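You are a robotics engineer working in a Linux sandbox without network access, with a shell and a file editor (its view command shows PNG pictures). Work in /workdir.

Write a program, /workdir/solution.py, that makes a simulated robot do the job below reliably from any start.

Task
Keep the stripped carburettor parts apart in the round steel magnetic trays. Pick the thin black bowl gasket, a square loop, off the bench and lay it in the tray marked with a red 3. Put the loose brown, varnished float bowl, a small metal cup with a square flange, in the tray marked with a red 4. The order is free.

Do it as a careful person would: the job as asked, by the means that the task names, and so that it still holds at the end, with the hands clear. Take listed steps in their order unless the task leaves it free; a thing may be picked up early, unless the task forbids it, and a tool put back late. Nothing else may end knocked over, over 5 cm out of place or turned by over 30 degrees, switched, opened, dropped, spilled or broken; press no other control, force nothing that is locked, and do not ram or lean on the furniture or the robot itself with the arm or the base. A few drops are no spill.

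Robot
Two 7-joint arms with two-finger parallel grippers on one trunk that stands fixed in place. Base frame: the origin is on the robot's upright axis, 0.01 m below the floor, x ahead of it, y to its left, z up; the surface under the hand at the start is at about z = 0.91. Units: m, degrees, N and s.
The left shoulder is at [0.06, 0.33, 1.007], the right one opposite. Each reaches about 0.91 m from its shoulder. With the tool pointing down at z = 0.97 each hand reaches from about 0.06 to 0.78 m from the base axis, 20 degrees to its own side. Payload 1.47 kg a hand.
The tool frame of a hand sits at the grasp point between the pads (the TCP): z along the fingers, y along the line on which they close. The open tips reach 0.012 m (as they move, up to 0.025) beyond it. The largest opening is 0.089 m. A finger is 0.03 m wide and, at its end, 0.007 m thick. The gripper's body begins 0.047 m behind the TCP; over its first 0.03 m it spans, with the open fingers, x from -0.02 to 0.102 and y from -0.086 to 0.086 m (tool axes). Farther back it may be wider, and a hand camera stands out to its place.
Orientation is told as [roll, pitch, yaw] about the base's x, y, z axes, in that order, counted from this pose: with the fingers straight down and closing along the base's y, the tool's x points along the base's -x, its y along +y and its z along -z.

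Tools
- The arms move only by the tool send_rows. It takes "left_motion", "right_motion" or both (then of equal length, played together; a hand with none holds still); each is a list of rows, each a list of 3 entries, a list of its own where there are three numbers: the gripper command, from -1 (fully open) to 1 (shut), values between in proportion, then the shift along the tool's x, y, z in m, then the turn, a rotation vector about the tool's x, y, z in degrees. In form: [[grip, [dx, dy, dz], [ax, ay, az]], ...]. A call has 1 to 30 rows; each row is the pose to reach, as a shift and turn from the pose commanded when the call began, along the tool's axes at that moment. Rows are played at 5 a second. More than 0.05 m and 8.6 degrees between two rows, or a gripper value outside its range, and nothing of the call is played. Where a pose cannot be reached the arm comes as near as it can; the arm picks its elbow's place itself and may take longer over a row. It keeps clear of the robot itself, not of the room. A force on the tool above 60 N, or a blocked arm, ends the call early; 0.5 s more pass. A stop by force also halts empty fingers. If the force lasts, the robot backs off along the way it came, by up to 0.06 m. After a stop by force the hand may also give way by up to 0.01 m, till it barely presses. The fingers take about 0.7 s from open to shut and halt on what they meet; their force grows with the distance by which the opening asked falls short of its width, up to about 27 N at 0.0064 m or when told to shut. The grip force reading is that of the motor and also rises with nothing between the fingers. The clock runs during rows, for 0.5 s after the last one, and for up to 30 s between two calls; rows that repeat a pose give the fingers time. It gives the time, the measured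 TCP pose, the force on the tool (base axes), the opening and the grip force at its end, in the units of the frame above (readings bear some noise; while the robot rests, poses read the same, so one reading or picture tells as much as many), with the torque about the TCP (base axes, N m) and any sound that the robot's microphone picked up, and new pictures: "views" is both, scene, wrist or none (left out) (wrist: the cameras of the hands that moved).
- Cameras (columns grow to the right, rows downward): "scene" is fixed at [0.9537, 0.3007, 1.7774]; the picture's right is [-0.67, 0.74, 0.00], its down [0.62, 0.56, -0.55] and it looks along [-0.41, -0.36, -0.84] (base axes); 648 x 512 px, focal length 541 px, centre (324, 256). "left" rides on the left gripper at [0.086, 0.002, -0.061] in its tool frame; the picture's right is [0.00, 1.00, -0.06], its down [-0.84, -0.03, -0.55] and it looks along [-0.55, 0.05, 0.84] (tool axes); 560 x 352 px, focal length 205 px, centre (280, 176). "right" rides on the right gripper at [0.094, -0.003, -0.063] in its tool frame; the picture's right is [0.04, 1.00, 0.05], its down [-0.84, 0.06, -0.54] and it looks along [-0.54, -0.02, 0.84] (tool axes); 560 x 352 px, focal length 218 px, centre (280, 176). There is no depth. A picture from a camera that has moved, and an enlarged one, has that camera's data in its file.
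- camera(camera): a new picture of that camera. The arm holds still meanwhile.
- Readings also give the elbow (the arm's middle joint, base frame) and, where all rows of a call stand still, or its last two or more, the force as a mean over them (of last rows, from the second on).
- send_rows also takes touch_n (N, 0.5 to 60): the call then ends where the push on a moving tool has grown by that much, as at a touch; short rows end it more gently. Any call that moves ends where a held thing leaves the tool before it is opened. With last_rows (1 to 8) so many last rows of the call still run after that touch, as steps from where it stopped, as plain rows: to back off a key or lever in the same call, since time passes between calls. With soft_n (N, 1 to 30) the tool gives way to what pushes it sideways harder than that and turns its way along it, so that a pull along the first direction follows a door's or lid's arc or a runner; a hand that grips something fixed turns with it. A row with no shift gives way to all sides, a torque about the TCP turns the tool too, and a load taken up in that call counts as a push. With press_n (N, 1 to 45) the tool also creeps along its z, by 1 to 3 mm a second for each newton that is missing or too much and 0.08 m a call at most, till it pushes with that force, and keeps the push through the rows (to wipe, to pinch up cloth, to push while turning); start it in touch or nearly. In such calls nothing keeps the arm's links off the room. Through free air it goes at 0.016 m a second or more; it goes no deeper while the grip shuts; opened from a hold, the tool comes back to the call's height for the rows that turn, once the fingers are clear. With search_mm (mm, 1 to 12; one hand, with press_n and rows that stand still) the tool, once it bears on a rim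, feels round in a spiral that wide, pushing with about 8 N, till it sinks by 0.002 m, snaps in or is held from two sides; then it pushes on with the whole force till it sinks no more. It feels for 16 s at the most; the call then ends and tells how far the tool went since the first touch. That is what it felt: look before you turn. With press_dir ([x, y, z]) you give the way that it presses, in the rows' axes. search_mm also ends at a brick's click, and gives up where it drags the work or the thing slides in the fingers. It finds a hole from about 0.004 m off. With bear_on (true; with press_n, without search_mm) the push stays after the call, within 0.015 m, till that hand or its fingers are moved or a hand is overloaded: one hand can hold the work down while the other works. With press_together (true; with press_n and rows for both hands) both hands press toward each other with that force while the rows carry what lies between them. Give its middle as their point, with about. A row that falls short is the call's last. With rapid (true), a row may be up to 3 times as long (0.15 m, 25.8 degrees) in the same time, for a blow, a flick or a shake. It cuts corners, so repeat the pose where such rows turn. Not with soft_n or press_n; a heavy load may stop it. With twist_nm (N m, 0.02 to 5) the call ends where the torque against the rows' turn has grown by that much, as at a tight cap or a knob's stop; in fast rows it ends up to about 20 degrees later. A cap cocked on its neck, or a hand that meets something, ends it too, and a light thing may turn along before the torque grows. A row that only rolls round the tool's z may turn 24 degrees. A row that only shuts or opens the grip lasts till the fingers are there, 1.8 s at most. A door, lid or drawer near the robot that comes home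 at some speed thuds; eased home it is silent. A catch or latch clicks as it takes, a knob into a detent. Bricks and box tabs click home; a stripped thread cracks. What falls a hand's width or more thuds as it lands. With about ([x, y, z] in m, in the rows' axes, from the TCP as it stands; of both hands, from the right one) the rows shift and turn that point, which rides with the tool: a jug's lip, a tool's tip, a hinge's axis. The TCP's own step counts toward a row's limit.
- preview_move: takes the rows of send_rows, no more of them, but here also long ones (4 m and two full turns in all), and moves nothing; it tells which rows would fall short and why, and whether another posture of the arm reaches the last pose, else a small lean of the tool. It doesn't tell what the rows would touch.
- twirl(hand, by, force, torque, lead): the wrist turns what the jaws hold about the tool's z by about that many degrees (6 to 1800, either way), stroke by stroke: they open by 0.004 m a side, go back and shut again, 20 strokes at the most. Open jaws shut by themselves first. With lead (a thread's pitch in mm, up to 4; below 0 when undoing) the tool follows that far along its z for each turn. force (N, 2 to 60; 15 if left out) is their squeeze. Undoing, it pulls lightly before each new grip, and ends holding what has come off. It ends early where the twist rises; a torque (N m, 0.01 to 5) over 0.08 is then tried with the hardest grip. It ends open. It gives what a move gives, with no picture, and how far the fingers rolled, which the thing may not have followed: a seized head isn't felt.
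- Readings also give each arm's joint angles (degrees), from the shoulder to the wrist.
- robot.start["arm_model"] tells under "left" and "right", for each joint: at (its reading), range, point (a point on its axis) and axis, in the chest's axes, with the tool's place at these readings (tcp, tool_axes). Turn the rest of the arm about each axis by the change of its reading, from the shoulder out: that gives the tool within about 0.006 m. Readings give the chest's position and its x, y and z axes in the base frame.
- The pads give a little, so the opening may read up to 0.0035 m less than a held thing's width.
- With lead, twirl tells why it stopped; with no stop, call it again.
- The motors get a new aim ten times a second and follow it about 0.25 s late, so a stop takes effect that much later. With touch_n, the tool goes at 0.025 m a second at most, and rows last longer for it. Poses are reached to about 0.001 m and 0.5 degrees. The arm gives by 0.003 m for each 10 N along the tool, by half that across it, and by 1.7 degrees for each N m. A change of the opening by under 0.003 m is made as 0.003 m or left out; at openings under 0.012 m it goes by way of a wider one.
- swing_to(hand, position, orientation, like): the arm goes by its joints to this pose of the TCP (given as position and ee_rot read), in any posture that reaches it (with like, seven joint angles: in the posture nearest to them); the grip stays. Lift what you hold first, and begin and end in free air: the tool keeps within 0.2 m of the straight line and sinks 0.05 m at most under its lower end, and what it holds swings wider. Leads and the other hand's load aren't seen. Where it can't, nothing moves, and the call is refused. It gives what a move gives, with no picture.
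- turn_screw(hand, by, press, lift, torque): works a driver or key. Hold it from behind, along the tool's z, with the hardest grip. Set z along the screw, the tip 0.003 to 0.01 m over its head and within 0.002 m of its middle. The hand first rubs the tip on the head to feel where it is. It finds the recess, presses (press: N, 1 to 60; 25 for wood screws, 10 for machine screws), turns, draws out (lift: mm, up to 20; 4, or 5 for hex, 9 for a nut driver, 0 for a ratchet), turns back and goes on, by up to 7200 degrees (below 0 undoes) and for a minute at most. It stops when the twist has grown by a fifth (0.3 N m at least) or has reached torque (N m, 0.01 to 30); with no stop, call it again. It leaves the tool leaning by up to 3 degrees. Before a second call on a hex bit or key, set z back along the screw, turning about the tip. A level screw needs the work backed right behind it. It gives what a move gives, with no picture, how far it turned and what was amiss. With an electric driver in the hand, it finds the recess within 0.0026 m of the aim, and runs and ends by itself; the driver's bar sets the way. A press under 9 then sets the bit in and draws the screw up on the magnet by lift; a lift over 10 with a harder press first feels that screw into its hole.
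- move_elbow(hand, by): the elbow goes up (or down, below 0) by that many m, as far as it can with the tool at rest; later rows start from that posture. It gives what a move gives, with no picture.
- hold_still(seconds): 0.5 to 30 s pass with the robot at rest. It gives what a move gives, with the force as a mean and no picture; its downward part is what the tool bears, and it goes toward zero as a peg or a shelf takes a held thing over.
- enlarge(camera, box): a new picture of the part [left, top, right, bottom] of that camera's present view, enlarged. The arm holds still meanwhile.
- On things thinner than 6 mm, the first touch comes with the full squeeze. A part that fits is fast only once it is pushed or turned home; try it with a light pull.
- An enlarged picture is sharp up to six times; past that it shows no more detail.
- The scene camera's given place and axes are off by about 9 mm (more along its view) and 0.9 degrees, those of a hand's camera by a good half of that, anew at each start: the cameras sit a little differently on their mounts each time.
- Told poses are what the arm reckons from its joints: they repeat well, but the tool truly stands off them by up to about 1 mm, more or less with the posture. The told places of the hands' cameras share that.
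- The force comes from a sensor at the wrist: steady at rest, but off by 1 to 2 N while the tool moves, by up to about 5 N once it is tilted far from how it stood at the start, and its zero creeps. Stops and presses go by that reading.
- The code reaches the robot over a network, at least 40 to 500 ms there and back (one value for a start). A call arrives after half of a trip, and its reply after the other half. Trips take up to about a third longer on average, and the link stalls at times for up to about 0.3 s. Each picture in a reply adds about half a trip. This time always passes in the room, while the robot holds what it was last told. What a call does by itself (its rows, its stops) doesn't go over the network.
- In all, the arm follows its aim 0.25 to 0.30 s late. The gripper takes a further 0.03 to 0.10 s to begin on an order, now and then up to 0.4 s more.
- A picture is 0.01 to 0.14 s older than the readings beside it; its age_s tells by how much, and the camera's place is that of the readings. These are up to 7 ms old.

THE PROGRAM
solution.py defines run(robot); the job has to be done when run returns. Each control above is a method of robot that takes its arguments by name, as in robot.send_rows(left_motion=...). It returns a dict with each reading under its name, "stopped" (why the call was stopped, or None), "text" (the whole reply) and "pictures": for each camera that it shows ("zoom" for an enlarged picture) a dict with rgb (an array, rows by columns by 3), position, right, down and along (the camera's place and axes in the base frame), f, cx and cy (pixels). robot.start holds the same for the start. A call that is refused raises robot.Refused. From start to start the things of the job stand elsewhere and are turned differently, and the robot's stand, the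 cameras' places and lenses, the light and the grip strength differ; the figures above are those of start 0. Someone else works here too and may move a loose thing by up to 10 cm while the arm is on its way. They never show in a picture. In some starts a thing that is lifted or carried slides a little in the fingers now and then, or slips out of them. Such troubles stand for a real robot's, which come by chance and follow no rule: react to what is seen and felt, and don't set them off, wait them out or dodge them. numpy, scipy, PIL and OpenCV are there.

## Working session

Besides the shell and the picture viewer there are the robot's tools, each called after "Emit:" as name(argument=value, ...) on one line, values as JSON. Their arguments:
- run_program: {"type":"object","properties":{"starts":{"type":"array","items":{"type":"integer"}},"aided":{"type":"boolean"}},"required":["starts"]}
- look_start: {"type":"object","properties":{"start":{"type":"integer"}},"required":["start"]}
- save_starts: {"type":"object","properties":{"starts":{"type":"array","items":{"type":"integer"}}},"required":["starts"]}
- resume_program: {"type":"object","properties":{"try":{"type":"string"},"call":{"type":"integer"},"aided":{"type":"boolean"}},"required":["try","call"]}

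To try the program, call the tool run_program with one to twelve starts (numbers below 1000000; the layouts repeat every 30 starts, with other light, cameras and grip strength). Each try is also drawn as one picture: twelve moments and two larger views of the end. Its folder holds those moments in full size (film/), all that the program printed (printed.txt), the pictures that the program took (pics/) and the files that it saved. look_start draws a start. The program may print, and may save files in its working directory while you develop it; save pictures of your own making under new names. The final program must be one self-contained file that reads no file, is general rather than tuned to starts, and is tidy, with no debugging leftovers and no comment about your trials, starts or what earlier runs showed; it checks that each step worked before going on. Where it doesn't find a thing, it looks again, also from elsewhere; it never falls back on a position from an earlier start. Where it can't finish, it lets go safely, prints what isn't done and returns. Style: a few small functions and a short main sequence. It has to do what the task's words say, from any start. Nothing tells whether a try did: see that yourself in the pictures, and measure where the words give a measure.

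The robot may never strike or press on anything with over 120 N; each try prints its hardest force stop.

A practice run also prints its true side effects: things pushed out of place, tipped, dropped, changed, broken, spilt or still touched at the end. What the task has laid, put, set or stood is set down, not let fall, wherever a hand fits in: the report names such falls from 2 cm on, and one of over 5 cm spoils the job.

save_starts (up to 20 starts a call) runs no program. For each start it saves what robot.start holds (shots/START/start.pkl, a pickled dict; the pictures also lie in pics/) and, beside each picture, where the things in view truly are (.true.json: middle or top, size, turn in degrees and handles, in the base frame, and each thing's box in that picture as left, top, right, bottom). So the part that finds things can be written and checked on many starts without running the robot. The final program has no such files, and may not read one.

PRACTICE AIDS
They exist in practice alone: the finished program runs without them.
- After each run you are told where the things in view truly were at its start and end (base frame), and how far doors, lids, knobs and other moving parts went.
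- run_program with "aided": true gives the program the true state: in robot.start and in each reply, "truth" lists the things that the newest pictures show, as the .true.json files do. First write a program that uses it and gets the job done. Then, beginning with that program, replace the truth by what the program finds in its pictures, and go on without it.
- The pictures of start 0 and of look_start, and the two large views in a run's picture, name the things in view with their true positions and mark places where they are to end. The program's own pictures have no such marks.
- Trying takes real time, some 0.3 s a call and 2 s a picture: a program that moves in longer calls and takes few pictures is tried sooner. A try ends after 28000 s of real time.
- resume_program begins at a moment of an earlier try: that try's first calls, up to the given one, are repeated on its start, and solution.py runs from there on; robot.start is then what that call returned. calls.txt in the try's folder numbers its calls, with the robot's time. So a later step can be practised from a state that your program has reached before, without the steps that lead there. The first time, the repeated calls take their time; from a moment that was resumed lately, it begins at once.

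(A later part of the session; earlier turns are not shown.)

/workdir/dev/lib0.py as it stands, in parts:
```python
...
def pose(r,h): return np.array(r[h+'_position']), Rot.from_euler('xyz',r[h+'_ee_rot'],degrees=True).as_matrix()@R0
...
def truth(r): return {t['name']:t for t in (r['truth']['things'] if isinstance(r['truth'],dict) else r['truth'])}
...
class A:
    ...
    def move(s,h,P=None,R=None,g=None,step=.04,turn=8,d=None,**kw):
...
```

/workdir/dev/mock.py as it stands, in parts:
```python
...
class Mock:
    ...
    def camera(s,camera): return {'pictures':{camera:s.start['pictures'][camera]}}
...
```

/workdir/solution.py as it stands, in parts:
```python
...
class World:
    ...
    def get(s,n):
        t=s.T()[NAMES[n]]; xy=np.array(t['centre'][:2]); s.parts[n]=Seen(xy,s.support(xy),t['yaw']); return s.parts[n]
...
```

```bash
cd /workdir && cut -c1-230 runs/012_start10/log.txt | head -120
```

```text
  #0 0.0  r 0 [0.3699, -0.1282, 1.1656] [0.0, 0.0, 0.0] [0.0, 0.0, 0.0] 0.0889 [58.1, -19.1, -19.1, 102.1, -6.2, 96.0, -140.6] elb 1.3001  
      T gasket [0.381, 0.088, 0.908] -13.0 0
      T t bowl [0.767, -0.258, 0.936] 96.0 0
      T tray 3 [0.873, 0.294, 0.919] -42.0 None
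      T tray 4 [0.871, 0.069, 0.919] 53.0 None
      T r bank [0.608, 0.187, 0.962] -41.0 128
  #1 3.0 survey/park/swing l 0 [0.4198, 0.3598, 1.1995] [0.1, 45.1, 155.3] [-0.3, -0.1, 0.0] 0.0889 [17.2, -53.4, -21.7, 135.7, 2.2, 54.3, -28.1] elb 1.2208  
  #2 6.1 survey/park/swing r 0 [0.4203, -0.3602, 1.2005] [-0.4, 45.0, -155.4] [0.0, 0.2, -0.2] 0.0889 [17.3, -53.2, -21.9, 135.4, 2.4, 54.6, -28.2] elb 1.2219  
PLAN gasket [0.381 0.088] -13 left lean 30 head -13 -11 gc 0.0 goal [0.873 0.294] str 0.615 maxlift 0.05 cpu 0.3
  #17 12.7 line_up l 11 [0.3564, 0.0644, 1.0046] [-0.1, 30.0, 166.7] [-0.2, -0.3, -0.1] 0.0889 [12.1, -39.5, 34.2, 150.6, 9.5, 37.4, 25.2] elb 1.2611  
  #19 14.5 pick_up/set_opening l 1 [0.3565, 0.0648, 1.0048] [-0.1, 30.0, 166.7] [-0.3, -0.2, 0.0] 0.0258 [12.1, -39.6, 34.0, 150.6, 9.5, 37.4, 25.1] elb 1.2611  
  #20 15.4 pick_up l 1 [0.3585, 0.0629, 0.9845] [-0.1, 30.0, 166.7] [-0.1, 0.0, 0.0] 0.0258 [11.4, -37.6, 35.9, 152.6, 9.4, 33.4, 26.2] elb 1.2649  
  #21 17.7 pick_up/touch_down l 1 [0.3573, 0.0639, 0.9456] [-0.1, 30.0, 167.2] [-0.2, -0.1, 0.1] 0.0258 [9.7, -34.2, 39.8, 156.7, 8.9, 25.9, 29.1] elb 1.272  
  #22 19.9 pick_up/touch_down l 19 [0.3583, 0.0639, 0.9355] [-0.1, 30.0, 167.2] [-0.3, -0.1, 0.7] 0.0258 [8.8, -32.9, 41.1, 157.6, 8.5, 23.6, 29.8] elb 1.274 TOUCH 
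  #23 20.8 pick_up l 1 [0.3584, 0.0637, 0.9355] [0.2, 30.0, 167.3] [-1.0, 0.1, 3.1] 0.0258 [9.0, -32.8, 40.9, 157.6, 8.7, 23.4, 29.7] elb 1.2752  
  #24 22.2 pick_up/set_opening l 1 [0.3583, 0.0644, 0.9353] [0.3, 29.9, 167.4] [-0.8, 2.7, 5.0] 0.0027 [9.1, -32.8, 40.7, 157.7, 8.8, 23.4, 29.6] elb 1.2752  
  #25 23.3 carry l 2 [0.3579, 0.0629, 0.9468] [0.1, 30.0, 167.0] [0.2, 0.2, 0.0] 0.0027 [9.9, -34.1, 39.5, 156.6, 8.9, 25.9, 28.7] elb 1.2721  
      T gasket [0.381, 0.087, 0.919] -13.0 1
  #26 27.8 carry l 28 [0.6719, 0.4412, 0.9474] [0.0, 29.8, -146.3] [-0.8, 0.2, -0.7] 0.0 [-39.5, 17.7, 34.1, 110.5, -42.0, 33.6, 56.0] elb 1.2733 !!stopped in row 20 (left hand): the held thing left the tool; the commanded pose is
      T gasket [0.597, 0.465, 0.908] 61.0 0
gasket: stopped in row 20 (left hand): the held thing left the tool; the commanded pose is now the measured one
  #27 28.9 back_off/let_go/set_opening l 1 [0.672, 0.4411, 0.9474] [0.0, 29.9, -146.3] [-0.8, 0.1, -0.5] 0.0129 [-39.5, 17.6, 34.0, 110.6, -42.1, 33.4, 56.1] elb 1.2733  
  #28 30.8 back_off/let_go l 6 [0.6719, 0.441, 1.0225] [0.0, 29.9, -146.3] [-0.3, 0.0, -0.1] 0.0129 [-41.2, 12.3, 36.9, 105.2, -31.6, 41.6, 46.7] elb 1.284  
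  #29 32.4 back_off/let_go/set_opening l 1 [0.6721, 0.4406, 1.0223] [0.0, 29.9, -146.3] [-0.2, -0.1, -0.1] 0.0889 [-41.1, 12.3, 36.9, 105.2, -31.7, 41.7, 46.7] elb 1.284  
PLAN gasket [0.597 0.465] 61 left lean 30 head -29 -27 gc 0.0 goal [0.873 0.294] str 0.619 maxlift 0.05 cpu 0.3
  #33 36.8 line_up l 14 [0.5688, 0.4433, 1.0109] [0.2, 29.8, 151.1] [0.0, -0.1, 0.1] 0.0889 [-44.5, -5.0, 24.1, 122.4, 34.1, 47.0, -69.5] elb 1.303  
  #35 38.4 pick_up/set_opening l 1 [0.5686, 0.4435, 1.0108] [0.2, 29.7, 151.2] [-0.3, -0.1, 0.3] 0.0255 [-44.5, -5.1, 24.1, 122.4, 34.0, 47.0, -69.4] elb 1.303  
  #36 39.3 pick_up l 1 [0.569, 0.4429, 0.9907] [0.0, 30.2, 151.1] [-0.1, 0.2, 0.1] 0.0255 [-43.9, -3.9, 24.1, 124.7, 35.7, 43.5, -71.5] elb 1.3031  
  #37 41.9 pick_up/touch_down l 2 [0.5696, 0.4423, 0.9423] [0.0, 30.1, 151.0] [-0.3, -0.3, 0.3] 0.0255 [-42.6, 0.3, 24.4, 128.4, 38.4, 36.1, -75.7] elb 1.2999  
  #38 43.7 pick_up/touch_down l 10 [0.569, 0.443, 0.9358] [0.0, 30.1, 151.0] [-0.2, -0.2, 0.7] 0.0255 [-42.4, 0.9, 24.3, 128.8, 38.8, 35.2, -76.4] elb 1.2991 TOUCH 
  #39 44.7 pick_up l 1 [0.5691, 0.4431, 0.9357] [-0.1, 30.2, 151.0] [-1.2, -0.7, 3.9] 0.0258 [-42.4, 1.0, 24.3, 128.8, 38.9, 35.1, -76.5] elb 1.2991  
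  #40 46.0 pick_up/set_opening l 1 [0.5691, 0.4431, 0.9355] [-0.1, 30.2, 150.8] [-0.9, -0.6, 3.8] 0.0027 [-42.4, 1.0, 24.3, 128.8, 39.0, 35.1, -76.8] elb 1.2991  
      T gasket [0.598, 0.466, 0.909] 61.0 1
  #41 47.4 carry l 3 [0.5689, 0.4426, 0.952] [-0.2, 29.6, 150.7] [-0.2, -0.1, -0.2] 0.0027 [-42.4, -0.7, 23.9, 127.6, 36.9, 37.8, -74.2] elb 1.301  
      T gasket [0.597, 0.466, 0.92] 61.0 8
  #42 50.3 carry l 12 [0.8214, 0.2844, 0.9873] [0.4, 29.9, 155.3] [-0.4, -0.1, 0.5] 0.0 [-10.3, 42.2, 17.6, 65.9, 0.9, 45.9, -25.2] elb 1.1909 !!stopped in row 12 (left hand): the held thing left the tool; the commanded pose is no
      T gasket [0.772, 0.313, 0.908] 122.0 0
      T tray 3 [0.874, 0.294, 0.919] -42.0 None
gasket: stopped in row 12 (left hand): the held thing left the tool; the commanded pose is now the measured one
  #43 51.4 back_off/let_go/set_opening l 1 [0.8216, 0.2843, 0.9869] [0.5, 29.9, 155.2] [-0.3, -0.3, -0.1] 0.0129 [-10.3, 42.3, 17.7, 65.7, 1.0, 46.0, -25.3] elb 1.1899  
  #44 53.4 back_off/let_go l 6 [0.8214, 0.2846, 1.0619] [-0.1, 29.9, 155.0] [-0.1, 0.0, -0.1] 0.0129 [-8.4, 42.6, 17.0, 52.7, 0.1, 58.1, -23.7] elb 1.189  
  #45 54.9 back_off/let_go/set_opening l 1 [0.8214, 0.2846, 1.0623] [-0.1, 30.0, 154.9] [-0.2, 0.0, 0.0] 0.0889 [-8.5, 42.5, 17.0, 52.7, 0.1, 58.1, -23.7] elb 1.189  
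PLAN gasket [0.772 0.313] 122 left lean 25 head 32 21 gc 0.0 goal [0.873 0.294] str 0.639 maxlift 0.05 cpu 0.3
  #49 59.1 line_up l 12 [0.7445, 0.3345, 1.0105] [0.1, 25.0, -147.9] [-0.2, 0.0, -0.2] 0.0889 [6.0, 26.5, -3.3, 82.1, -16.2, 51.8, 43.2] elb 1.246  
  #51 60.8 pick_up/set_opening l 1 [0.7445, 0.3345, 1.0107] [0.1, 25.0, -147.9] [-0.3, 0.0, -0.1] 0.0258 [6.0, 26.5, -3.3, 82.0, -16.2, 51.8, 43.2] elb 1.2461  
  #52 61.9 pick_up l 1 [0.7453, 0.3352, 0.9906] [0.1, 25.0, -147.9] [-0.2, 0.0, -0.3] 0.0258 [6.0, 27.2, -3.5, 84.2, -16.6, 49.1, 44.0] elb 1.244  
  #53 64.4 pick_up/touch_down l 2 [0.7449, 0.3352, 0.9569] [-0.4, 25.2, -148.1] [-0.2, -0.3, -0.1] 0.0258 [6.5, 28.6, -4.3, 87.6, -17.9, 44.5, 45.8] elb 1.2388 TOUCH 
      T tray 3 [0.874, 0.293, 0.919] -42.0 None
  #54 65.4 pick_up l 1 [0.7451, 0.3351, 0.957] [0.0, 24.8, -148.0] [-0.1, -0.1, 0.3] 0.0258 [6.2, 28.7, -4.0, 87.3, -17.3, 44.8, 45.3] elb 1.2389  
  #55 66.5 pick_up/set_opening l 1 [0.7449, 0.3353, 0.9562] [-0.1, 24.8, -148.0] [-0.3, -0.1, -0.1] 0.0 [6.2, 28.7, -4.0, 87.4, -17.3, 44.6, 45.4] elb 1.2389  
gasket: the fingers did not close on it properly
  #56 67.7 back_off/let_go/set_opening l 1 [0.7449, 0.3353, 0.9562] [-0.1, 24.8, -148.0] [-0.3, -0.2, 0.1] 0.0129 [6.2, 28.7, -4.0, 87.4, -17.3, 44.6, 45.4] elb 1.2389  
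  #57 69.6 back_off/let_go l 6 [0.7445, 0.3352, 1.0316] [0.4, 24.9, -147.8] [-0.2, 0.1, -0.4] 0.0129 [6.0, 26.0, -3.3, 79.5, -15.2, 54.7, 42.0] elb 1.247  
  #58 71.2 back_off/let_go/set_opening l 1 [0.7447, 0.3352, 1.0317] [0.4, 24.9, -147.8] [-0.3, 0.0, -0.3] 0.0889 [6.0, 26.0, -3.3, 79.4, -15.2, 54.7, 42.0] elb 1.247  
PLAN gasket [0.772 0.313] 122 left lean 25 head 32 21 gc 0.0 goal [0.873 0.294] str 0.639 maxlift 0.05 cpu 0.3
  #62 73.1 line_up l 1 [0.745, 0.3349, 1.0109] [-0.3, 25.3, -148.1] [-0.2, -0.1, -0.3] 0.0889 [6.5, 26.6, -3.8, 81.9, -16.4, 51.9, 43.3] elb 1.2459  
  #64 74.9 pick_up/set_opening l 1 [0.745, 0.3348, 1.0109] [-0.3, 25.3, -148.1] [-0.2, -0.2, -0.1] 0.0255 [6.5, 26.6, -3.8, 81.9, -16.4, 51.9, 43.3] elb 1.2459  
  #65 76.0 pick_up l 1 [0.7448, 0.3356, 0.9899] [-0.1, 24.7, -148.0] [-0.1, -0.1, 0.0] 0.0255 [6.2, 27.3, -3.8, 84.0, -16.3, 49.4, 43.7] elb 1.243  
  #66 78.5 pick_up/touch_down l 2 [0.7448, 0.3357, 0.9566] [0.3, 25.0, -147.8] [-0.2, 0.0, 0.1] 0.0258 [6.3, 28.5, -4.3, 87.8, -17.0, 44.0, 45.3] elb 1.2401 TOUCH 
  #67 79.6 pick_up l 1 [0.7452, 0.335, 0.9559] [-0.1, 24.8, -148.0] [-0.7, -0.2, 1.2] 0.0258 [6.5, 28.9, -4.4, 87.3, -17.1, 44.7, 45.3] elb 1.238  
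  #68 80.7 pick_up/set_opening l 1 [0.7452, 0.335, 0.9546] [-0.2, 24.8, -148.0] [-0.3, -0.1, -0.2] 0.0 [6.5, 28.9, -4.4, 87.4, -17.2, 44.5, 45.4] elb 1.238  
gasket: the fingers did not close on it properly
  #69 81.9 back_off/let_go/set_opening l 1 [0.7453, 0.3351, 0.9548] [-0.1, 24.8, -148.0] [-0.4, -0.1, -0.2] 0.0129 [6.5, 28.9, -4.4, 87.4, -17.2, 44.5, 45.4] elb 1.238  
  #70 83.8 back_off/let_go l 6 [0.7447, 0.3345, 1.0299] [-0.1, 24.8, -148.0] [-0.2, 0.0, -0.6] 0.0129 [6.5, 26.4, -3.8, 79.0, -15.3, 55.1, 42.0] elb 1.2458  
  #71 85.4 back_off/let_go/set_opening l 1 [0.7448, 0.3345, 1.0301] [-0.1, 24.8, -148.0] [-0.1, 0.0, -0.3] 0.0889 [6.5, 26.4, -3.8, 79.0, -15.3, 55.1, 42.0] elb 1.2458  
PLAN gasket [0.772 0.313] 122 left lean 25 head 32 21 gc 0.0 goal [0.873 0.294] str 0.639 maxlift 0.05 cpu 0.3
  #75 87.3 line_up l 1 [0.7451, 0.3359, 1.0104] [0.4, 25.0, -147.7] [0.0, -0.2, -0.6] 0.0889 [6.3, 26.4, -4.0, 82.2, -15.5, 51.4, 42.8] elb 1.246  
  #77 89.1 pick_up/set_opening l 1 [0.7451, 0.3354, 1.0112] [0.4, 25.1, -147.7] [0.0, -0.2, -0.1] 0.0255 [6.3, 26.4, -4.0, 82.2, -15.5, 51.4, 42.8] elb 1.246  
  #78 90.3 pick_up l 1 [0.7448, 0.335, 0.9903] [-0.2, 24.9, -148.5] [-0.1, -0.1, -0.2] 0.0255 [6.5, 27.2, -4.1, 84.3, -16.2, 49.0, 43.3] elb 1.2442  
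  #79 92.8 pick_up/touch_down l 2 [0.7453, 0.3354, 0.9547] [-0.2, 25.0, -147.9] [-0.1, -0.2, -0.2] 0.0255 [6.9, 28.9, -4.9, 87.5, -17.2, 44.3, 45.5] elb 1.238 TOUCH 
  #80 93.8 pick_up l 1 [0.7457, 0.3353, 0.9543] [-0.1, 25.1, -147.9] [-0.1, -0.1, -0.3] 0.0255 [6.9, 28.9, -4.9, 87.6, -17.2, 44.1, 45.5] elb 1.238  
  #81 95.3 pick_up/set_opening l 1 [0.7458, 0.335, 0.9542] [0.1, 25.1, -147.8] [-0.1, -0.1, -0.1] 0.0 [6.9, 28.8, -4.9, 87.8, -17.1, 43.8, 45.6] elb 1.239  
gasket: the fingers did not close on it properly
  #82 96.5 back_off/let_go/set_opening l 1 [0.7458, 0.335, 0.9542] [0.1, 25.1, -147.8] [-0.2, -0.1, -0.1] 0.0129 [6.9, 28.8, -4.9, 87.8, -17.1, 43.8, 45.6] elb 1.239  
  #83 98.4 back_off/let_go l 6 [0.7453, 0.3351, 1.0295] [0.1, 25.1, -147.8] [0.0, -0.1, -0.6] 0.0129 [6.8, 26.2, -4.2, 79.6, -15.2, 54.4, 42.2] elb 1.2471  
  #84 99.9 back_off/let_go/set_opening l 1 [0.7453, 0.3352, 1.029] [0.1, 25.2, -147.8] [-0.1, 0.0, -0.2] 0.0889 [6.8, 26.2, -4.3, 79.6, -15.2, 54.3, 42.2] elb 1.247  
PLAN gasket [0.772 0.313] 122 left lean 25 head 32 21 gc 0.0 goal [0.873 0.294] str 0.639 maxlift 0.05 cpu 0.3
  #88 101.9 line_up l 1 [0.7444, 0.3354, 1.0108] [0.1, 25.1, -147.8] [-0.3, 0.0, -0.4] 0.0889 [6.8, 26.4, -4.5, 82.2, -15.6, 51.6, 42.9] elb 1.246  
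  #90 103.7 pick_up/set_opening l 1 [0.7445, 0.3353, 1.011] [0.1, 25.1, -147.8] [-0.3, 0.0, 0.0] 0.0255 [6.8, 26.4, -4.5, 82.2, -15.6, 51.6, 42.9] elb 1.246  
  #91 104.6 pick_up l 1 [0.7458, 0.3349, 0.9906] [-0.4, 25.1, -148.5] [-0.1, -0.1, 0.1] 0.0255 [6.9, 27.4, -4.6, 84.0, -16.2, 49.1, 43.3] elb 1.243  
  #92 107.3 pick_up/touch_down l 2 [0.7445, 0.3341, 0.9429] [0.4, 24.7, -147.7] [-0.2, 0.0, 0.0] 0.0255 [7.0, 29.3, -5.1, 88.9, -16.7, 42.4, 45.6] elb 1.2369  
  #93 109.1 pick_up/touch_down l 10 [0.7448, 0.3343, 0.9356] [-0.3, 25.0, -148.0] [0.0, -0.1, 0.5] 0.0258 [7.5, 29.9, -5.6, 89.2, -17.5, 41.7, 46.4] elb 1.235 TOUCH 
  #94 110.0 pick_up l 1 [0.7448, 0.3343, 0.9356] [-0.2, 25.1, -148.0] [-0.1, 0.1, 1.9] 0.0255 [7.5, 29.8, -5.6, 89.3, -17.5, 41.6, 46.4] elb 1.235  
  #95 111.3 pick_up/set_opening l 1 [0.7441, 0.3355, 0.9354] [0.0, 24.9, -147.9] [-1.6, 0.3, 3.5] 0.0027 [7.2, 29.8, -5.4, 89.4, -17.2, 41.6, 46.1] elb 1.235  
      T gasket [0.77, 0.314, 0.908] 121.0 0
  #96 113.5 carry l 7 [0.7456, 0.3341, 0.9842] [0.0, 24.9, -147.9] [-0.3, -0.1, -0.4] 0.0027 [7.2, 27.6, -4.9, 84.7, -16.0, 48.3, 43.9] elb 1.2421  
      T gasket [0.768, 0.312, 0.946] 118.0 21
  #97 115.2 carry l 4 [0.8461, 0.321, 0.986] [0.0, 25.1, -158.8] [-0.6, 0.0, 0.3] 0.0027 [3.6, 56.5, -0.7, 37.1, -10.7, 63.8, 27.3] elb 1.125  
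      T gasket [0.85, 0.304, 0.938] 83.0 53
      T tray 3 [0.922, 0.278, 0.919] -42.0 None
      T tray 3 [0.922, 0.277, 0.919] -42.0 None
  #99 116.8 set_down l 3 [0.8463, 0.3053, 0.9859] [0.0, 25.1, -158.8] [-0.7, 0.3, -0.2] 0.0027 [5.0, 57.5, -1.0, 35.3, -10.9, 64.8, 28.5] elb 1.1201  
      T gasket [0.852, 0.289, 0.937] 89.0 48
      T tray 3 [0.932, 0.271, 0.919] -34.0 None
  #100 118.8 set_down/touch_down l 2 [0.8524, 0.3043, 0.9546] [0.1, 25.2, -158.3] [-0.9, 0.3, 1.6] 0.0027 [5.1, 59.0, -1.3, 37.7, -11.1, 60.9, 29.8] elb 1.113  
      T gasket [0.867, 0.288, 0.926] 110.0 3
      T tray 3 [0.951, 0.266, 0.919] -30.0 None
  #101 125.1 set_down/touch_down l 26 [0.8565, 0.3055, 0.9358] [0.1, 25.2, -158.3] [-0.1, 0.2, 0.4] 0.0027 [5.0, 60.8, -1.4, 37.5, -11.1, 59.3, 30.0] elb 1.104 TOUCH 
      T gasket [0.877, 0.28, 0.913] 110.0 9
      T tray 3 [0.959, 0.263, 0.919] -28.0 None
  #102 126.3 set_down/let_go/set_opening l 1 [0.8565, 0.3057, 0.9358] [0.4, 24.8, -158.7] [0.0, 0.0, -0.1] 0.016 [4.6, 61.3, -1.0, 36.6, -10.7, 59.9, 29.2] elb 1.1018  
      T gasket [0.878, 0.279, 0.908] 109.0 0
  #103 128.2 set_down/let_go l 6 [0.8375, 0.3052, 1.0103] [-0.4, 24.9, -159.0] [-0.5, 0.1, -0.4] 0.016 [5.3, 55.1, -1.3, 35.3, -10.7, 67.4, 28.0] elb 1.1311  
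  #104 129.7 set_down/let_go/set_opening l 1 [0.8375, 0.3054, 1.0105] [-0.4, 24.9, -159.0] [-0.4, -0.1, -0.1] 0.0889 [5.3, 55.2, -1.3, 35.2, -10.7, 67.4, 28.0] elb 1.1311  
PLAN gasket [0.878 0.279] 109 left lean 40 head 19 12 gc 0.0 goal [0.922 0.277] str 0.629 maxlift 0.039 cpu 0.3
  #108 132.8 line_up l 7 [0.8497, 0.3042, 1.0223] [-0.1, 39.9, -161.0] [-0.2, 0.1, 0.1] 0.0889 [8.7, 41.4, -6.3, 64.9, -18.4, 38.3, 35.3] elb 1.1921  
  #110 134.5 pick_up/set_opening l 1 [0.8496, 0.3042, 1.0221] [-0.1, 39.9, -161.0] [-0.3, 0.0, -0.1] 0.0255 [8.6, 41.4, -6.2, 64.9, -18.4, 38.4, 35.2] elb 1.1921  
  #111 135.8 pick_up l 1 [0.849, 0.3042, 1.0016] [0.0, 40.0, -160.9] [-0.5, -0.2, 0.2] 0.0255 [9.0, 41.6, -6.9, 67.9, -19.1, 35.1, 36.6] elb 1.1909  
  #112 138.4 pick_up/touch_down l 2 [0.8493, 0.3037, 0.9536] [0.0, 40.0, -160.9] [-0.3, 0.0, -0.1] 0.0255 [9.7, 44.0, -8.4, 71.7, -20.4, 29.1, 39.4] elb 1.1821  
  #113 141.2 pick_up/touch_down l 10 [0.8496, 0.3035, 0.9353] [0.0, 40.0, -160.9] [-0.3, -0.1, 0.1] 0.0255 [10.1, 45.3, -9.0, 72.7, -20.8, 27.0, 40.5] elb 1.176  
gasket: nothing was felt under the hand
  #114 142.3 back_off/let_go/set_opening l 1 [0.8496, 0.3035, 0.9354] [0.1, 40.0, -160.9] [-0.2, -0.2, 0.1] 0.0388 [10.0, 45.3, -9.0, 72.7, -20.8, 27.0, 40.5] elb 1.176  
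  #115 144.4 back_off/let_go l 6 [0.8498, 0.304, 1.01] [0.0, 40.0, -160.9] [-0.3, 0.0, -0.1] 0.0388 [9.1, 41.6, -7.0, 66.5, -18.4, 36.4, 35.8] elb 1.191  
  #116 145.7 back_off/let_go/set_opening l 1 [0.8498, 0.3039, 1.0103] [0.0, 40.0, -160.9] [-0.3, 0.1, -0.1] 0.0889 [9.1, 41.6, -7.0, 66.5, -18.4, 36.4, 35.9] elb 1.191  
  #117 146.8 back_off/rise l 1 [0.8499, 0.3041, 1.0256] [0.0, 40.0, -160.9] [0.0, -0.1, 0.0] 0.0889 [8.9, 41.3, -6.7, 64.6, -17.9, 38.5, 34.9] elb 1.1929  
PLAN gasket [0.878 0.279] 109 left lean 40 head 19 12 gc 0.0 goal [0.922 0.277] str 0.629 maxlift 0.039 cpu 0.3
  #121 148.6 line_up l 1 [0.8495, 0.3031, 1.0227] [0.0, 40.1, -160.9] [-0.2, -0.6, 0.2] 0.0889 [9.1, 41.2, -6.8, 65.3, -18.1, 37.9, 35.2] elb 1.1931  
  #123 150.4 pick_up/set_opening l 1 [0.8487, 0.3038, 1.0222] [0.1, 40.1, -161.2] [-0.5, -0.1, -0.1] 0.0262 [8.9, 40.9, -6.6, 65.9, -18.0, 37.5, 34.9] elb 1.1942  
  #124 152.1 pick_up l 1 [0.8499, 0.3035, 1.0025] [0.1, 40.0, -160.7] [-0.3, -0.1, -0.3] 0.0262 [9.3, 41.9, -7.4, 67.3, -18.5, 35.5, 36.4] elb 1.1902  
  #125 155.6 pick_up/touch_down l 2 [0.8489, 0.3048, 0.9526] [0.0, 39.9, -161.3] [-0.2, -0.2, 0.1] 0.0262 [9.7, 44.0, -8.5, 72.0, -19.7, 28.7, 38.6] elb 1.182  
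```

View /workdir/runs/012_start10/film.png

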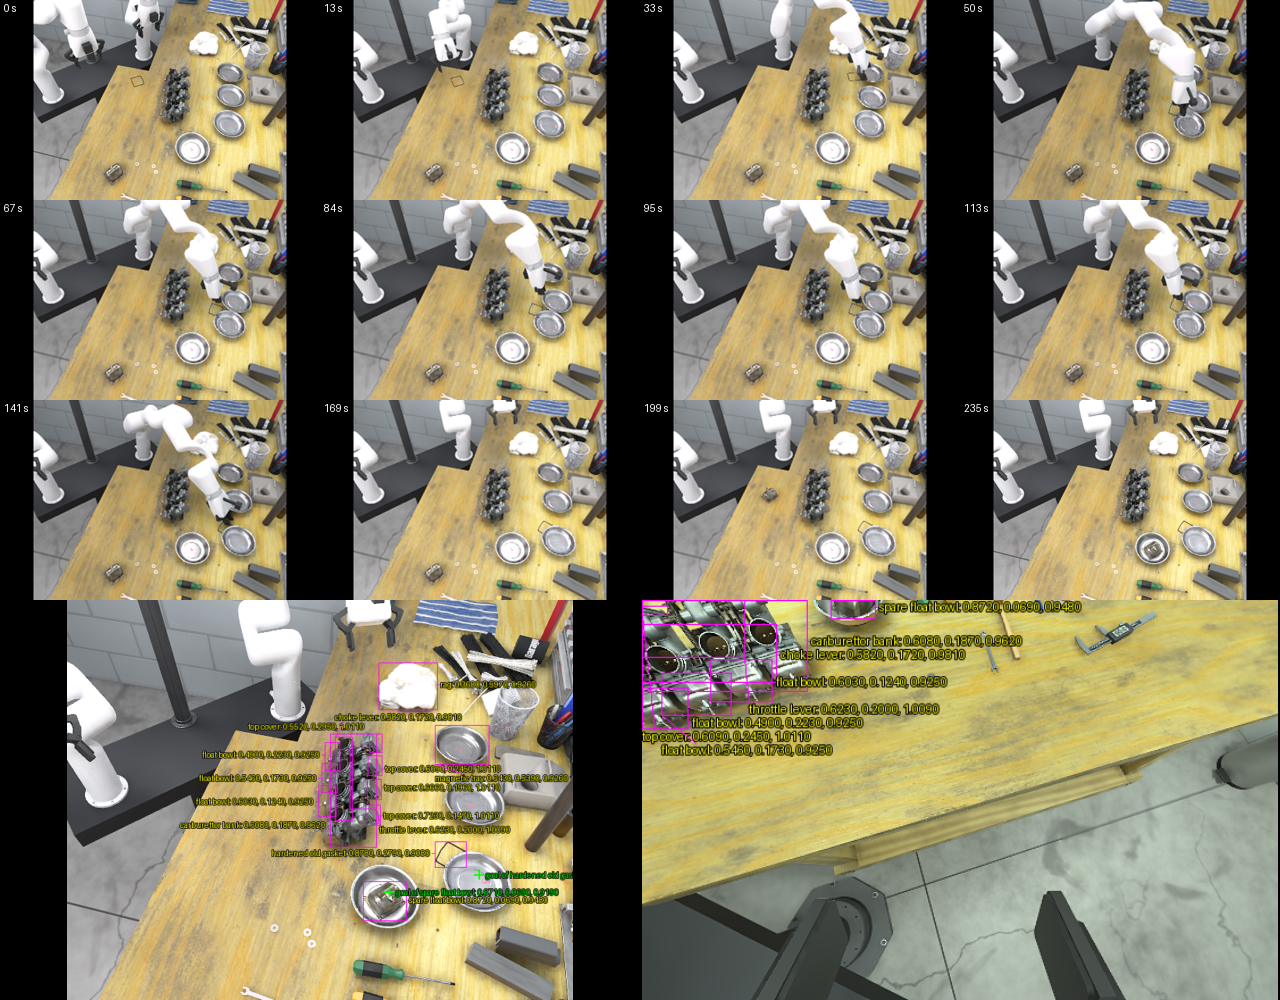

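```bash
cd /workdir && sed -E 's/ \[[-0-9., ]*\] elb/ elb/' runs/012_start23/log.txt | cut -c1-200 | sed -n 7,52p; echo; for s in 0 15; do sed -E 's/ \[[-0-9., ]*\] elb/ elb/' runs/012_start$s/log.txt | cut -c1-200 | sed -n 8,32p; echo; done
```

```text
  #1 3.1 survey/park/swing l 0 [0.4196, 0.3601, 1.2006] [0.1, 45.0, 155.0] [1.3, 0.3, -0.8] 0.0888 elb 1.2211  
  #2 6.0 survey/park/swing r 0 [0.4201, -0.3603, 1.2002] [-0.1, 45.0, -154.9] [-1.2, 0.4, 1.7] 0.0888 elb 1.221  
PLAN gasket [ 0.371 -0.078] 139 left lean 25 head -41 -35 gc 0.0 goal [0.845 0.179] str 0.623 maxlift 0.054 cpu 0.3
  #19 11.3 line_up l 15 [0.3418, -0.0902, 1.0035] [0.1, 24.9, 139.2] [0.8, 0.4, 0.0] 0.0888 elb 1.3031  
  #21 12.8 pick_up/set_opening l 1 [0.3419, -0.09, 1.0034] [0.1, 24.9, 139.2] [0.7, 0.4, -0.2] 0.026 elb 1.3032  
  #22 13.6 pick_up l 1 [0.3416, -0.0911, 0.9845] [-0.2, 25.0, 138.7] [0.9, 0.8, -0.3] 0.026 elb 1.3029  
  #23 15.7 pick_up/touch_down l 1 [0.3406, -0.09, 0.9455] [-0.1, 25.1, 139.0] [0.6, 0.5, -0.3] 0.026 elb 1.303  
  #24 19.2 pick_up/touch_down l 19 [0.3418, -0.0914, 0.9211] [-0.1, 25.1, 139.0] [0.5, 0.7, 0.1] 0.026 elb 1.3021 TOUCH 
  #25 20.0 pick_up l 1 [0.3419, -0.0916, 0.921] [0.0, 25.2, 139.0] [0.6, 1.0, 2.3] 0.026 elb 1.3021  
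  #26 21.0 pick_up/set_opening l 1 [0.3415, -0.0911, 0.9207] [0.0, 25.2, 139.0] [0.4, 0.8, 3.0] 0.0028 elb 1.302  
      T gasket [0.372, -0.078, 0.892] 138.0 0
  #27 22.4 carry l 4 [0.3414, -0.0907, 0.9466] [0.3, 24.7, 139.1] [0.5, 0.5, -0.5] 0.0028 elb 1.3028  
      T gasket [0.371, -0.078, 0.917] 138.0 2
  #28 26.4 carry l 20 [0.7653, 0.074, 0.9833] [0.0, 25.1, 160.5] [0.9, 0.3, 0.1] 0.0 elb 1.1949 !!stopped in row 17 (left hand): the held thing left the tool; the commanded pose is now the measured  
      T gasket [0.768, 0.066, 0.892] 165.0 0
gasket: stopped in row 17 (left hand): the held thing left the tool; the commanded pose is now the measured one
  #29 27.4 back_off/let_go/set_opening l 1 [0.7651, 0.0737, 0.983] [0.0, 25.1, 160.5] [0.9, 0.3, -0.1] 0.0128 elb 1.194  
  #30 29.1 back_off/let_go l 6 [0.7653, 0.0742, 1.0571] [0.1, 25.0, 160.4] [1.1, 0.1, -0.2] 0.0128 elb 1.192  
  #31 30.5 back_off/let_go/set_opening l 1 [0.7651, 0.0741, 1.0577] [0.1, 25.0, 160.4] [1.0, 0.4, -0.1] 0.0888 elb 1.192  
PLAN gasket [0.768 0.066] 165 left lean 25 head -15 -19 gc 0.0 goal [0.845 0.179] str 0.62 maxlift 0.05 cpu 0.3
  #35 32.7 line_up l 5 [0.7472, 0.0423, 0.9965] [-0.2, 25.2, 164.8] [1.3, 0.5, -0.6] 0.0888 elb 1.202  
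  #37 34.2 pick_up/set_opening l 1 [0.7471, 0.0415, 0.9962] [-0.2, 25.1, 164.8] [0.9, 0.2, -0.2] 0.0256 elb 1.202  
  #38 35.1 pick_up l 1 [0.7467, 0.0415, 0.9759] [0.3, 25.0, 165.5] [1.0, 0.0, -0.5] 0.0256 elb 1.2  
  #39 37.7 pick_up/touch_down l 2 [0.7467, 0.0417, 0.9282] [-0.3, 24.9, 164.8] [0.7, 0.2, 0.0] 0.0256 elb 1.192  
  #40 39.5 pick_up/touch_down l 10 [0.7465, 0.0416, 0.9212] [0.2, 25.0, 165.0] [1.2, 0.2, 0.5] 0.0256 elb 1.1909 TOUCH 
  #41 40.3 pick_up l 1 [0.7465, 0.0416, 0.9212] [0.2, 25.0, 165.0] [1.0, 0.2, 1.6] 0.0256 elb 1.1909  
  #42 41.6 pick_up/set_opening l 1 [0.7465, 0.042, 0.9209] [0.2, 25.0, 165.0] [0.4, 0.7, 3.1] 0.0028 elb 1.1911  
      T gasket [0.769, 0.066, 0.892] 164.0 0
  #43 43.6 carry l 7 [0.747, 0.0413, 0.9697] [-0.3, 24.9, 164.8] [0.7, 0.2, -0.4] 0.0028 elb 1.1979  
      T gasket [0.767, 0.067, 0.931] 165.0 19
      T tray 4 [0.857, 0.02, 0.902] -84.0 None
  #44 45.4 carry l 5 [0.8223, 0.1574, 0.9703] [-0.1, 25.2, 161.1] [0.6, 0.0, -0.5] 0.0028 elb 1.153  
      T gasket [0.837, 0.178, 0.921] 154.0 30
      T tray 3 [0.917, 0.223, 0.902] -110.0 None
  #46 47.2 set_down l 5 [0.8475, 0.2059, 0.9715] [0.0, 25.2, 161.1] [0.8, 0.1, -0.3] 0.0028 elb 1.114  
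      T gasket [0.863, 0.228, 0.923] 153.0 35
      T tray 3 [0.955, 0.246, 0.902] -125.0 None
  #47 49.1 set_down/touch_down l 2 [0.8539, 0.2063, 0.9392] [-0.1, 25.2, 161.1] [0.2, -0.1, 0.2] 0.0028 elb 1.1041  
      T gasket [0.875, 0.23, 0.901] 161.0 4
  #48 54.3 set_down/touch_down l 23 [0.8561, 0.2064, 0.9213] [0.0, 24.8, 161.2] [0.1, 0.3, 0.4] 0.0028 elb 1.093  
      T gasket [0.876, 0.23, 0.898] 158.0 25
gasket: nothing was felt under the hand
  #49 55.3 back_off/let_go/set_opening l 1 [0.8561, 0.2065, 0.9215] [0.0, 24.8, 161.2] [1.1, 0.4, 0.5] 0.016 elb 1.093  
      T gasket [0.874, 0.234, 0.892] 169.0 0
  #50 57.0 back_off/let_go l 6 [0.84, 0.2089, 0.9949] [0.1, 24.7, 161.2] [0.9, 0.3, -0.2] 0.016 elb 1.122  
  #51 58.4 back_off/let_go/set_opening l 1 [0.8404, 0.209, 0.9961] [0.1, 24.8, 161.2] [1.1, 0.2, -0.2] 0.0888 elb 1.1218  

  #2 6.0 survey/park/swing r 0 [0.4201, -0.3606, 1.2004] [-0.3, 45.1, -155.2] [0.5, 0.6, -0.7] 0.0888 elb 1.221  
PLAN gasket [ 0.462 -0.174] 18 left lean 38 head -72 -8 gc 0.0 goal [0.876 0.096] str 0.621 maxlift 0.071 cpu 0.3
  #17 11.9 line_up l 16 [0.487, -0.1466, 1.0027] [-0.2, 37.9, 107.7] [0.8, -0.5, -0.5] 0.0888 elb 1.2829  
  #19 13.3 pick_up/set_opening l 1 [0.4868, -0.1463, 1.0024] [-0.2, 37.8, 107.7] [1.0, -0.4, -0.4] 0.0256 elb 1.2829  
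  #20 14.2 pick_up l 1 [0.4893, -0.1468, 0.9857] [0.2, 38.1, 108.4] [0.6, -0.8, -0.7] 0.0256 elb 1.2799  
  #21 16.4 pick_up/touch_down l 2 [0.4867, -0.1466, 0.9447] [-0.3, 37.8, 107.6] [0.8, -0.7, -0.2] 0.0256 elb 1.273  
  #22 18.2 pick_up/touch_down l 19 [0.4873, -0.1469, 0.9384] [0.3, 37.9, 107.9] [0.4, -0.9, -0.1] 0.0256 elb 1.271 TOUCH 
  #23 19.0 pick_up l 1 [0.4874, -0.1469, 0.9384] [-0.3, 37.9, 107.5] [0.3, -0.5, 2.3] 0.0256 elb 1.271  
  #24 20.2 pick_up/set_opening l 1 [0.4865, -0.1477, 0.9379] [-0.2, 38.0, 107.5] [-0.6, -1.2, 2.7] 0.0028 elb 1.2711  
      T gasket [0.461, -0.174, 0.911] 18.0 0
  #25 21.3 carry l 2 [0.4879, -0.1452, 0.9462] [-0.2, 38.0, 108.0] [0.4, -0.8, -0.4] 0.0028 elb 1.2728  
      T gasket [0.463, -0.172, 0.919] 18.0 1
  #26 25.6 carry l 18 [0.8627, 0.1311, 0.9779] [-0.2, 38.0, 172.1] [0.7, -0.1, 0.5] 0.0028 elb 1.1288  
      T gasket [0.876, 0.097, 0.951] 83.0 1
      T gasket [0.876, 0.097, 0.95] 83.0 1
  #28 26.6 set_down l 1 [0.8629, 0.1315, 0.9783] [0.3, 37.7, 172.4] [0.2, -0.1, 0.6] 0.0028 elb 1.128  
      T gasket [0.876, 0.097, 0.951] 82.0 1
  #29 28.1 set_down/touch_down l 1 [0.8622, 0.131, 0.9566] [-0.2, 38.0, 171.6] [0.5, 0.0, 0.7] 0.0028 elb 1.1269  
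      T gasket [0.875, 0.096, 0.929] 82.0 1
  #30 30.1 set_down/touch_down l 10 [0.8637, 0.1316, 0.9491] [0.1, 38.3, 171.8] [0.5, -0.4, 1.2] 0.0028 elb 1.1219 TOUCH 
      T gasket [0.877, 0.097, 0.922] 82.0 0
      T tray 3 [0.877, 0.096, 0.921] -79.0 None
  #31 31.1 set_down/let_go/set_opening l 1 [0.8629, 0.1305, 0.9497] [0.1, 38.4, 172.3] [0.0, -0.6, 1.6] 0.016 elb 1.123  
      T gasket [0.877, 0.1, 0.922] 82.0 0
      T tray 3 [0.877, 0.099, 0.921] -80.0 None

  #2 5.9 survey/park/swing r 0 [0.4203, -0.3599, 1.2002] [0.1, 44.8, -155.1] [0.1, 0.2, 0.0] 0.089 elb 1.222  
PLAN gasket [ 0.45  -0.077] -163 right lean 38 head 17 12 gc 0.0 goal [ 0.879 -0.035] str 0.64 maxlift 0.05 cpu 0.3
  #18 11.4 line_up r 10 [0.4376, -0.11, 1.0046] [-0.1, 38.2, -163.0] [-0.1, 0.4, -0.1] 0.089 elb 1.283  
  #20 12.8 pick_up/set_opening r 1 [0.4376, -0.11, 1.0051] [-0.2, 38.2, -163.0] [-0.1, 0.0, 0.3] 0.0259 elb 1.2821  
  #21 13.6 pick_up r 1 [0.4382, -0.1115, 0.9843] [0.1, 37.9, -162.8] [0.0, 0.1, 0.4] 0.0259 elb 1.286  
  #22 15.8 pick_up/touch_down r 1 [0.4391, -0.1108, 0.9453] [0.2, 37.9, -162.8] [0.2, -0.1, 0.3] 0.0259 elb 1.293  
  #23 18.8 pick_up/touch_down r 19 [0.4388, -0.1113, 0.9266] [-0.1, 38.3, -163.0] [0.3, -0.2, 1.0] 0.0259 elb 1.2961 TOUCH 
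  #24 19.6 pick_up r 1 [0.4389, -0.1111, 0.9265] [-0.1, 38.3, -163.0] [0.3, 0.2, 2.3] 0.0259 elb 1.2961  
  #25 20.9 pick_up/set_opening r 1 [0.4385, -0.1107, 0.9261] [-0.1, 38.4, -163.5] [0.4, -0.6, 3.2] 0.0032 elb 1.295  
      T gasket [0.45, -0.076, 0.898] -164.0 0
  #26 22.1 carry r 3 [0.4387, -0.1112, 0.9462] [-0.3, 37.7, -163.0] [0.0, -0.1, 0.1] 0.0029 elb 1.2929  
      T gasket [0.45, -0.077, 0.916] -163.0 2
  #27 26.2 carry r 17 [0.863, -0.068, 0.9807] [0.2, 38.1, -168.2] [0.4, -0.4, 0.6] 0.0029 elb 1.0789  
      T gasket [0.876, -0.033, 0.95] -165.0 4
      T gasket [0.875, -0.032, 0.949] -165.0 4
  #29 27.2 set_down r 1 [0.8627, -0.0668, 0.98] [0.2, 38.1, -168.2] [0.2, 0.1, 0.4] 0.0029 elb 1.0788  
      T gasket [0.876, -0.032, 0.949] -165.0 4
  #30 29.3 set_down/touch_down r 1 [0.8647, -0.0674, 0.9455] [-0.2, 37.8, -168.0] [0.0, 0.2, 0.2] 0.0029 elb 1.0741  
      T gasket [0.877, -0.033, 0.915] -165.0 4
  #31 31.1 set_down/touch_down r 10 [0.8653, -0.0685, 0.9379] [0.2, 38.1, -167.7] [0.1, -0.3, 0.6] 0.0029 elb 1.074 TOUCH 
      T gasket [0.878, -0.034, 0.909] -164.0 0
  #32 32.2 set_down/let_go/set_opening r 1 [0.8645, -0.0678, 0.9384] [0.2, 38.1, -167.7] [0.2, 0.0, 1.2] 0.016 elb 1.0749  
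      T gasket [0.877, -0.033, 0.909] -164.0 0
  #33 34.0 set_down/let_go r 6 [0.8566, -0.0705, 1.0132] [0.1, 38.2, -168.2] [0.0, 0.3, 0.3] 0.016 elb 1.0962  
  #34 35.4 set_down/let_go/set_opening r 1 [0.8563, -0.0702, 1.0127] [0.1, 38.1, -168.1] [-0.1, 0.2, 0.3] 0.089 elb 1.0962  
```

```bash
cd /workdir && ls runs/012_start23 runs/010_start23; for r in runs/012_start23 runs/012_start10; do ls $r/*.txt; done; cat runs/012_start23/printed.txt | head; sed -n 20,34p runs/012_start23/calls.txt | cut -c1-250; cat dev/lib0.py
```

```text
runs/010_start23:
film
film.png
log.txt
pics
printed.txt
solution.py

runs/012_start23:
calls.txt
film
film.png
log.txt
pics
pics.pkl
printed.txt
solution.py
runs/012_start23/calls.txt
runs/012_start23/log.txt
runs/012_start23/printed.txt
runs/012_start10/calls.txt
runs/012_start10/log.txt
runs/012_start10/printed.txt
20 11.4 s camera
21 12.8 s send_rows
22 13.6 s send_rows
23 15.7 s send_rows
24 19.2 s send_rows
25 20.0 s send_rows
26 21.0 s send_rows
27 22.4 s send_rows
28 26.4 s send_rows
29 27.4 s send_rows
30 29.1 s send_rows
31 30.5 s send_rows
32 30.6 s camera
33 30.8 s preview_move
34 31.0 s preview_move
import numpy as np, cv2, pickle, time
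from scipy.spatial.transform import Rotation as Rot
R0=np.diag([-1.,1,-1])
def pose(r,h): return np.array(r[h+'_position']), Rot.from_euler('xyz',r[h+'_ee_rot'],degrees=True).as_matrix()@R0
def eul(R): return Rot.from_matrix(R@R0).as_euler('xyz',degrees=True)
def proj(p,X):
    d=np.asarray(X,float)-p['position']; z=d@p['along']
    return np.stack([p['cx']+p['f']*(d@p['right'])/z,p['cy']+p['f']*(d@p['down'])/z],-1)
def lean(az,t):
    # camera on the side toward az; fingers lean toward az by t
    return Rot.from_euler('z',az,degrees=True).as_matrix()@Rot.from_euler('y',-t,degrees=True).as_matrix()@np.diag([1.,-1,-1])
def truth(r): return {t['name']:t for t in (r['truth']['things'] if isinstance(r['truth'],dict) else r['truth'])}
def zoom(robot,p,X,rad,cam='scene'):
    u=proj(p,X); s=p['f']*rad/((np.array(X)-p['position'])@p['along'])
    H,W=p['rgb'].shape[:2]
    box=[int(max(0,u[0]-s)),int(max(0,u[1]-s)),int(min(W,u[0]+s)),int(min(H,u[1]+s))]
    return robot.enlarge(camera=cam,box=box)
class A:
    def __init__(s,robot): s.robot=robot; s.r=robot.start; s.g={'left':-1,'right':-1}
    def move(s,h,P=None,R=None,g=None,step=.04,turn=8,d=None,**kw):
        p0,Ra=pose(s.r,h); P=p0 if P is None else np.array(P,float); R=Ra if R is None else R
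        if d is not None: P=P+d
        if g is not None: s.g[h]=g
        rv=Rot.from_matrix(Ra.T@R).as_rotvec()
        n=max(1,int(np.ceil(max(np.linalg.norm(P-p0)/step,np.degrees(np.linalg.norm(rv))/turn))))
        W=[(p0+(P-p0)*k/n,Ra@Rot.from_rotvec(rv*k/n).as_matrix()) for k in range(1,n+1)]
        for i in range(0,n,30):
            p,Q=pose(s.r,h)
            rows=[[float(s.g[h]),(Q.T@(a-p)).tolist(),Rot.from_matrix(Q.T@b).as_rotvec(degrees=True).tolist()] for a,b in W[i:i+30]]
            s.r=s.robot.send_rows(**{h+'_motion':rows},**kw)
            if s.r['stopped']: break
        return s.r
    def swing(s,h,P,R,**kw):
        s.r=s.robot.swing_to(hand=h,position=[float(x) for x in P],orientation=eul(R).tolist(),**kw); return s.r
    def show(s,h,tag):
        r=s.r; ex={k[:50]:str(v)[:90] for k,v in r.items() if not k.startswith(('left_','right_','chest','stopped in')) and 'joints allow' not in k and k not in('text','truth','pictures','time_s') and v}
        print(tag,r['time_s'],*[r[h+'_'+k] for k in('position','ee_rot','wrist_force','width','grip_force','joint angles')],ex)
    def tr(s,n,cam='scene'):
        t=truth(s.robot.camera(camera=cam)).get(n); print('   ',t and {k:t[k] for k in('centre','yaw','tilt','foot_top_z')}); return t
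def gw(w): return float(np.clip(1-2*w/.0888,-1,1))
def ux(a): return np.array([np.cos(np.radians(a)),np.sin(np.radians(a)),0])
Z=np.array([0,0,1.])
G='hardened old gasket';B='spare float bowl'
```

```bash
cd /workdir && cat > dev/exp1.py <<'EOF'

def rel(a,h,r):
    t=truth(r).get(G)
    if not t: return None
    p,R=pose(a.r,h); return (np.array(t['centre'])-p).round(4),t['yaw'],t['tilt']
def run(robot):
    a=A(robot); h='left'; a.g[h]=1
    p,R=pose(a.r,h)
    print(rel(a,h,robot.camera(camera=h)))
    for k in range(16):
        d=np.array([.07,0,0])*(1 if (k//4)%2==0 else -1)
        r=a.move(h,d=d,step=.03)
        print(k,r['time_s'],r[h+'_width'],r[h+'_grip_force'],rel(a,h,r),r['stopped'],[ (k,v) for k,v in r.items() if 'sound' in k])
        if r['stopped']: print(r['text'][:1500]); break
EOF
cat dev/lib0.py dev/exp1.py > solution.py
```

```text
(no output)
```

Emit:
resume_program(try="012_start23", call=27, aided=true)

```text
start 23: the program ran to its end; ended at 42 s after 17 calls; force stops 0; side effects: old gasket is still touched; picture: runs/013_start23/film.png
truly, at the start (base frame, m): hardened old gasket middle [0.371, -0.078, 0.892], turned 139.0 degrees; magnetic tray 3 top [0.845, 0.179, 0.902], turned -85.0 degrees; spare float bowl middle [0.417, 0.036, 0.92], turned -114.0 degrees; magnetic tray 4 top [0.856, 0.02, 0.902], turned -84.0 degrees; steel washer middle [0.494, -0.12, 0.892], turned -74.0 degrees; steel washer middle [0.526, -0.077, 0.892], turned -49.0 degrees; choke lever middle [0.554, 0.253, 0.965], turned to -0.0 degrees (shut 0.0, open 72.0); steel washer middle [0.569, -0.137, 0.892], turned -38.0 degrees; throttle lever middle [0.604, 0.25, 0.992], turned to -0.0 degrees (shut 0.0, open 55.0); float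 bowl middle [0.542, 0.201, 0.908], turned -78.0 degrees; float bowl middle [0.527, 0.275, 0.908], turned -78.0 degrees; carburettor bank middle [0.584, 0.248, 0.945], turned -78.0 degrees; jet spanner middle [0.582, -0.234, 0.893], turned 9.0 degrees; top cover middle [0.635, 0.22, 0.995], turned -78.0 degrees; top cover middle [0.62, 0.294, 0.995], turned -78.0 degrees; float bowl middle [0.557, 0.128, 0.908], turned -78.0 degrees
truly, at the end (base frame, m): hardened old gasket middle [0.369, -0.074, 0.915], turned 145.0 degrees; magnetic tray 3 top [0.845, 0.179, 0.902], turned -85.0 degrees; spare float bowl middle [0.417, 0.036, 0.92], turned -114.0 degrees; magnetic tray 4 top [0.856, 0.02, 0.902], turned -84.0 degrees; steel washer middle [0.494, -0.12, 0.892], turned -74.0 degrees; steel washer middle [0.526, -0.077, 0.892], turned -49.0 degrees; steel washer middle [0.569, -0.137, 0.892], turned -38.0 degrees; jet spanner middle [0.582, -0.234, 0.893], turned 9.0 degrees; float bowl middle [0.557, 0.128, 0.908], turned -78.0 degrees; float bowl middle [0.542, 0.201, 0.908], turned -78.0 degrees; caliper slider middle [0.568, -0.551, 0.897], slid to 0.06 (shut 0.0, open 0.15); digital caliper middle [0.576, -0.571, 0.896], turned -128.0 degrees; top cover middle [0.65, 0.147, 0.995], turned -78.0 degrees; choke lever middle [0.554, 0.253, 0.965], turned to -0.0 degrees (shut 0.0, open 72.0); float bowl middle [0.527, 0.275, 0.908], turned -78.0 degrees; cross-head screwdriver middle [0.794, -0.15, 0.904], turned -172.0 degrees
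truly, parts that move: choke lever turns from 0 (shut) to 72 (open) degrees: -0 at the start, -0 to -0 on the way, -0 at the end; throttle lever turns from 0 (shut) to 55 (open) degrees: -0 at the start, -0 to -0 on the way, -0 at the end; caliper slider slides from 0 (shut) to 150 (open) mm: 60 at the start, 60 to 60 on the way, 60 at the end
(array([ 0.0295,  0.0136, -0.0297]), 138.0, 2)
0 23.6 0.0028 25.1 (array([ 0.0293,  0.0152, -0.0295]), 141.0, 2) None []
1 24.8 0.0028 25.2 (array([ 0.0295,  0.0144, -0.0295]), 141.0, 2) None []
2 26.0 0.0028 25.1 (array([ 0.0298,  0.0145, -0.0303]), 141.0, 2) None []
3 27.2 0.0028 25.7 (array([ 0.0296,  0.0143, -0.0298]), 141.0, 2) None []
4 28.3 0.0028 24.8 (array([ 0.0297,  0.0149, -0.0297]), 141.0, 2) None []
5 29.5 0.0028 25.2 (array([ 0.0284,  0.0167, -0.0295]), 145.0, 2) None []
6 30.7 0.0028 25.2 (array([ 0.0285,  0.0169, -0.0298]), 145.0, 2) None []
7 31.9 0.0028 24.9 (array([ 0.0285,  0.0161, -0.0293]), 145.0, 2) None []
8 33.1 0.0028 24.7 (array([ 0.0284,  0.0164, -0.03  ]), 145.0, 2) None []
9 34.2 0.0028 24.2 (array([ 0.0285,  0.0164, -0.0299]), 144.0, 2) None []
10 36.2 0.0028 25.2 (array([ 0.0285,  0.0156, -0.0304]), 145.0, 3) None []
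11 37.6 0.0028 24.6 (array([ 0.029 ,  0.0158, -0.0315]), 145.0, 3) None []
12 38.8 0.0028 25.1 (array([ 0.0288,  0.016 , -0.0316]), 145.0, 4) None []
13 39.9 0.0028 24.7 (array([ 0.0287,  0.0157, -0.0313]), 145.0, 5) None []
14 41.1 0.0028 24.8 (array([ 0.029 ,  0.0158, -0.0322]), 145.0, 6) None []
15 42.3 0.0028 24.5 (array([ 0.0284,  0.0159, -0.0316]), 145.0, 6) None []
```

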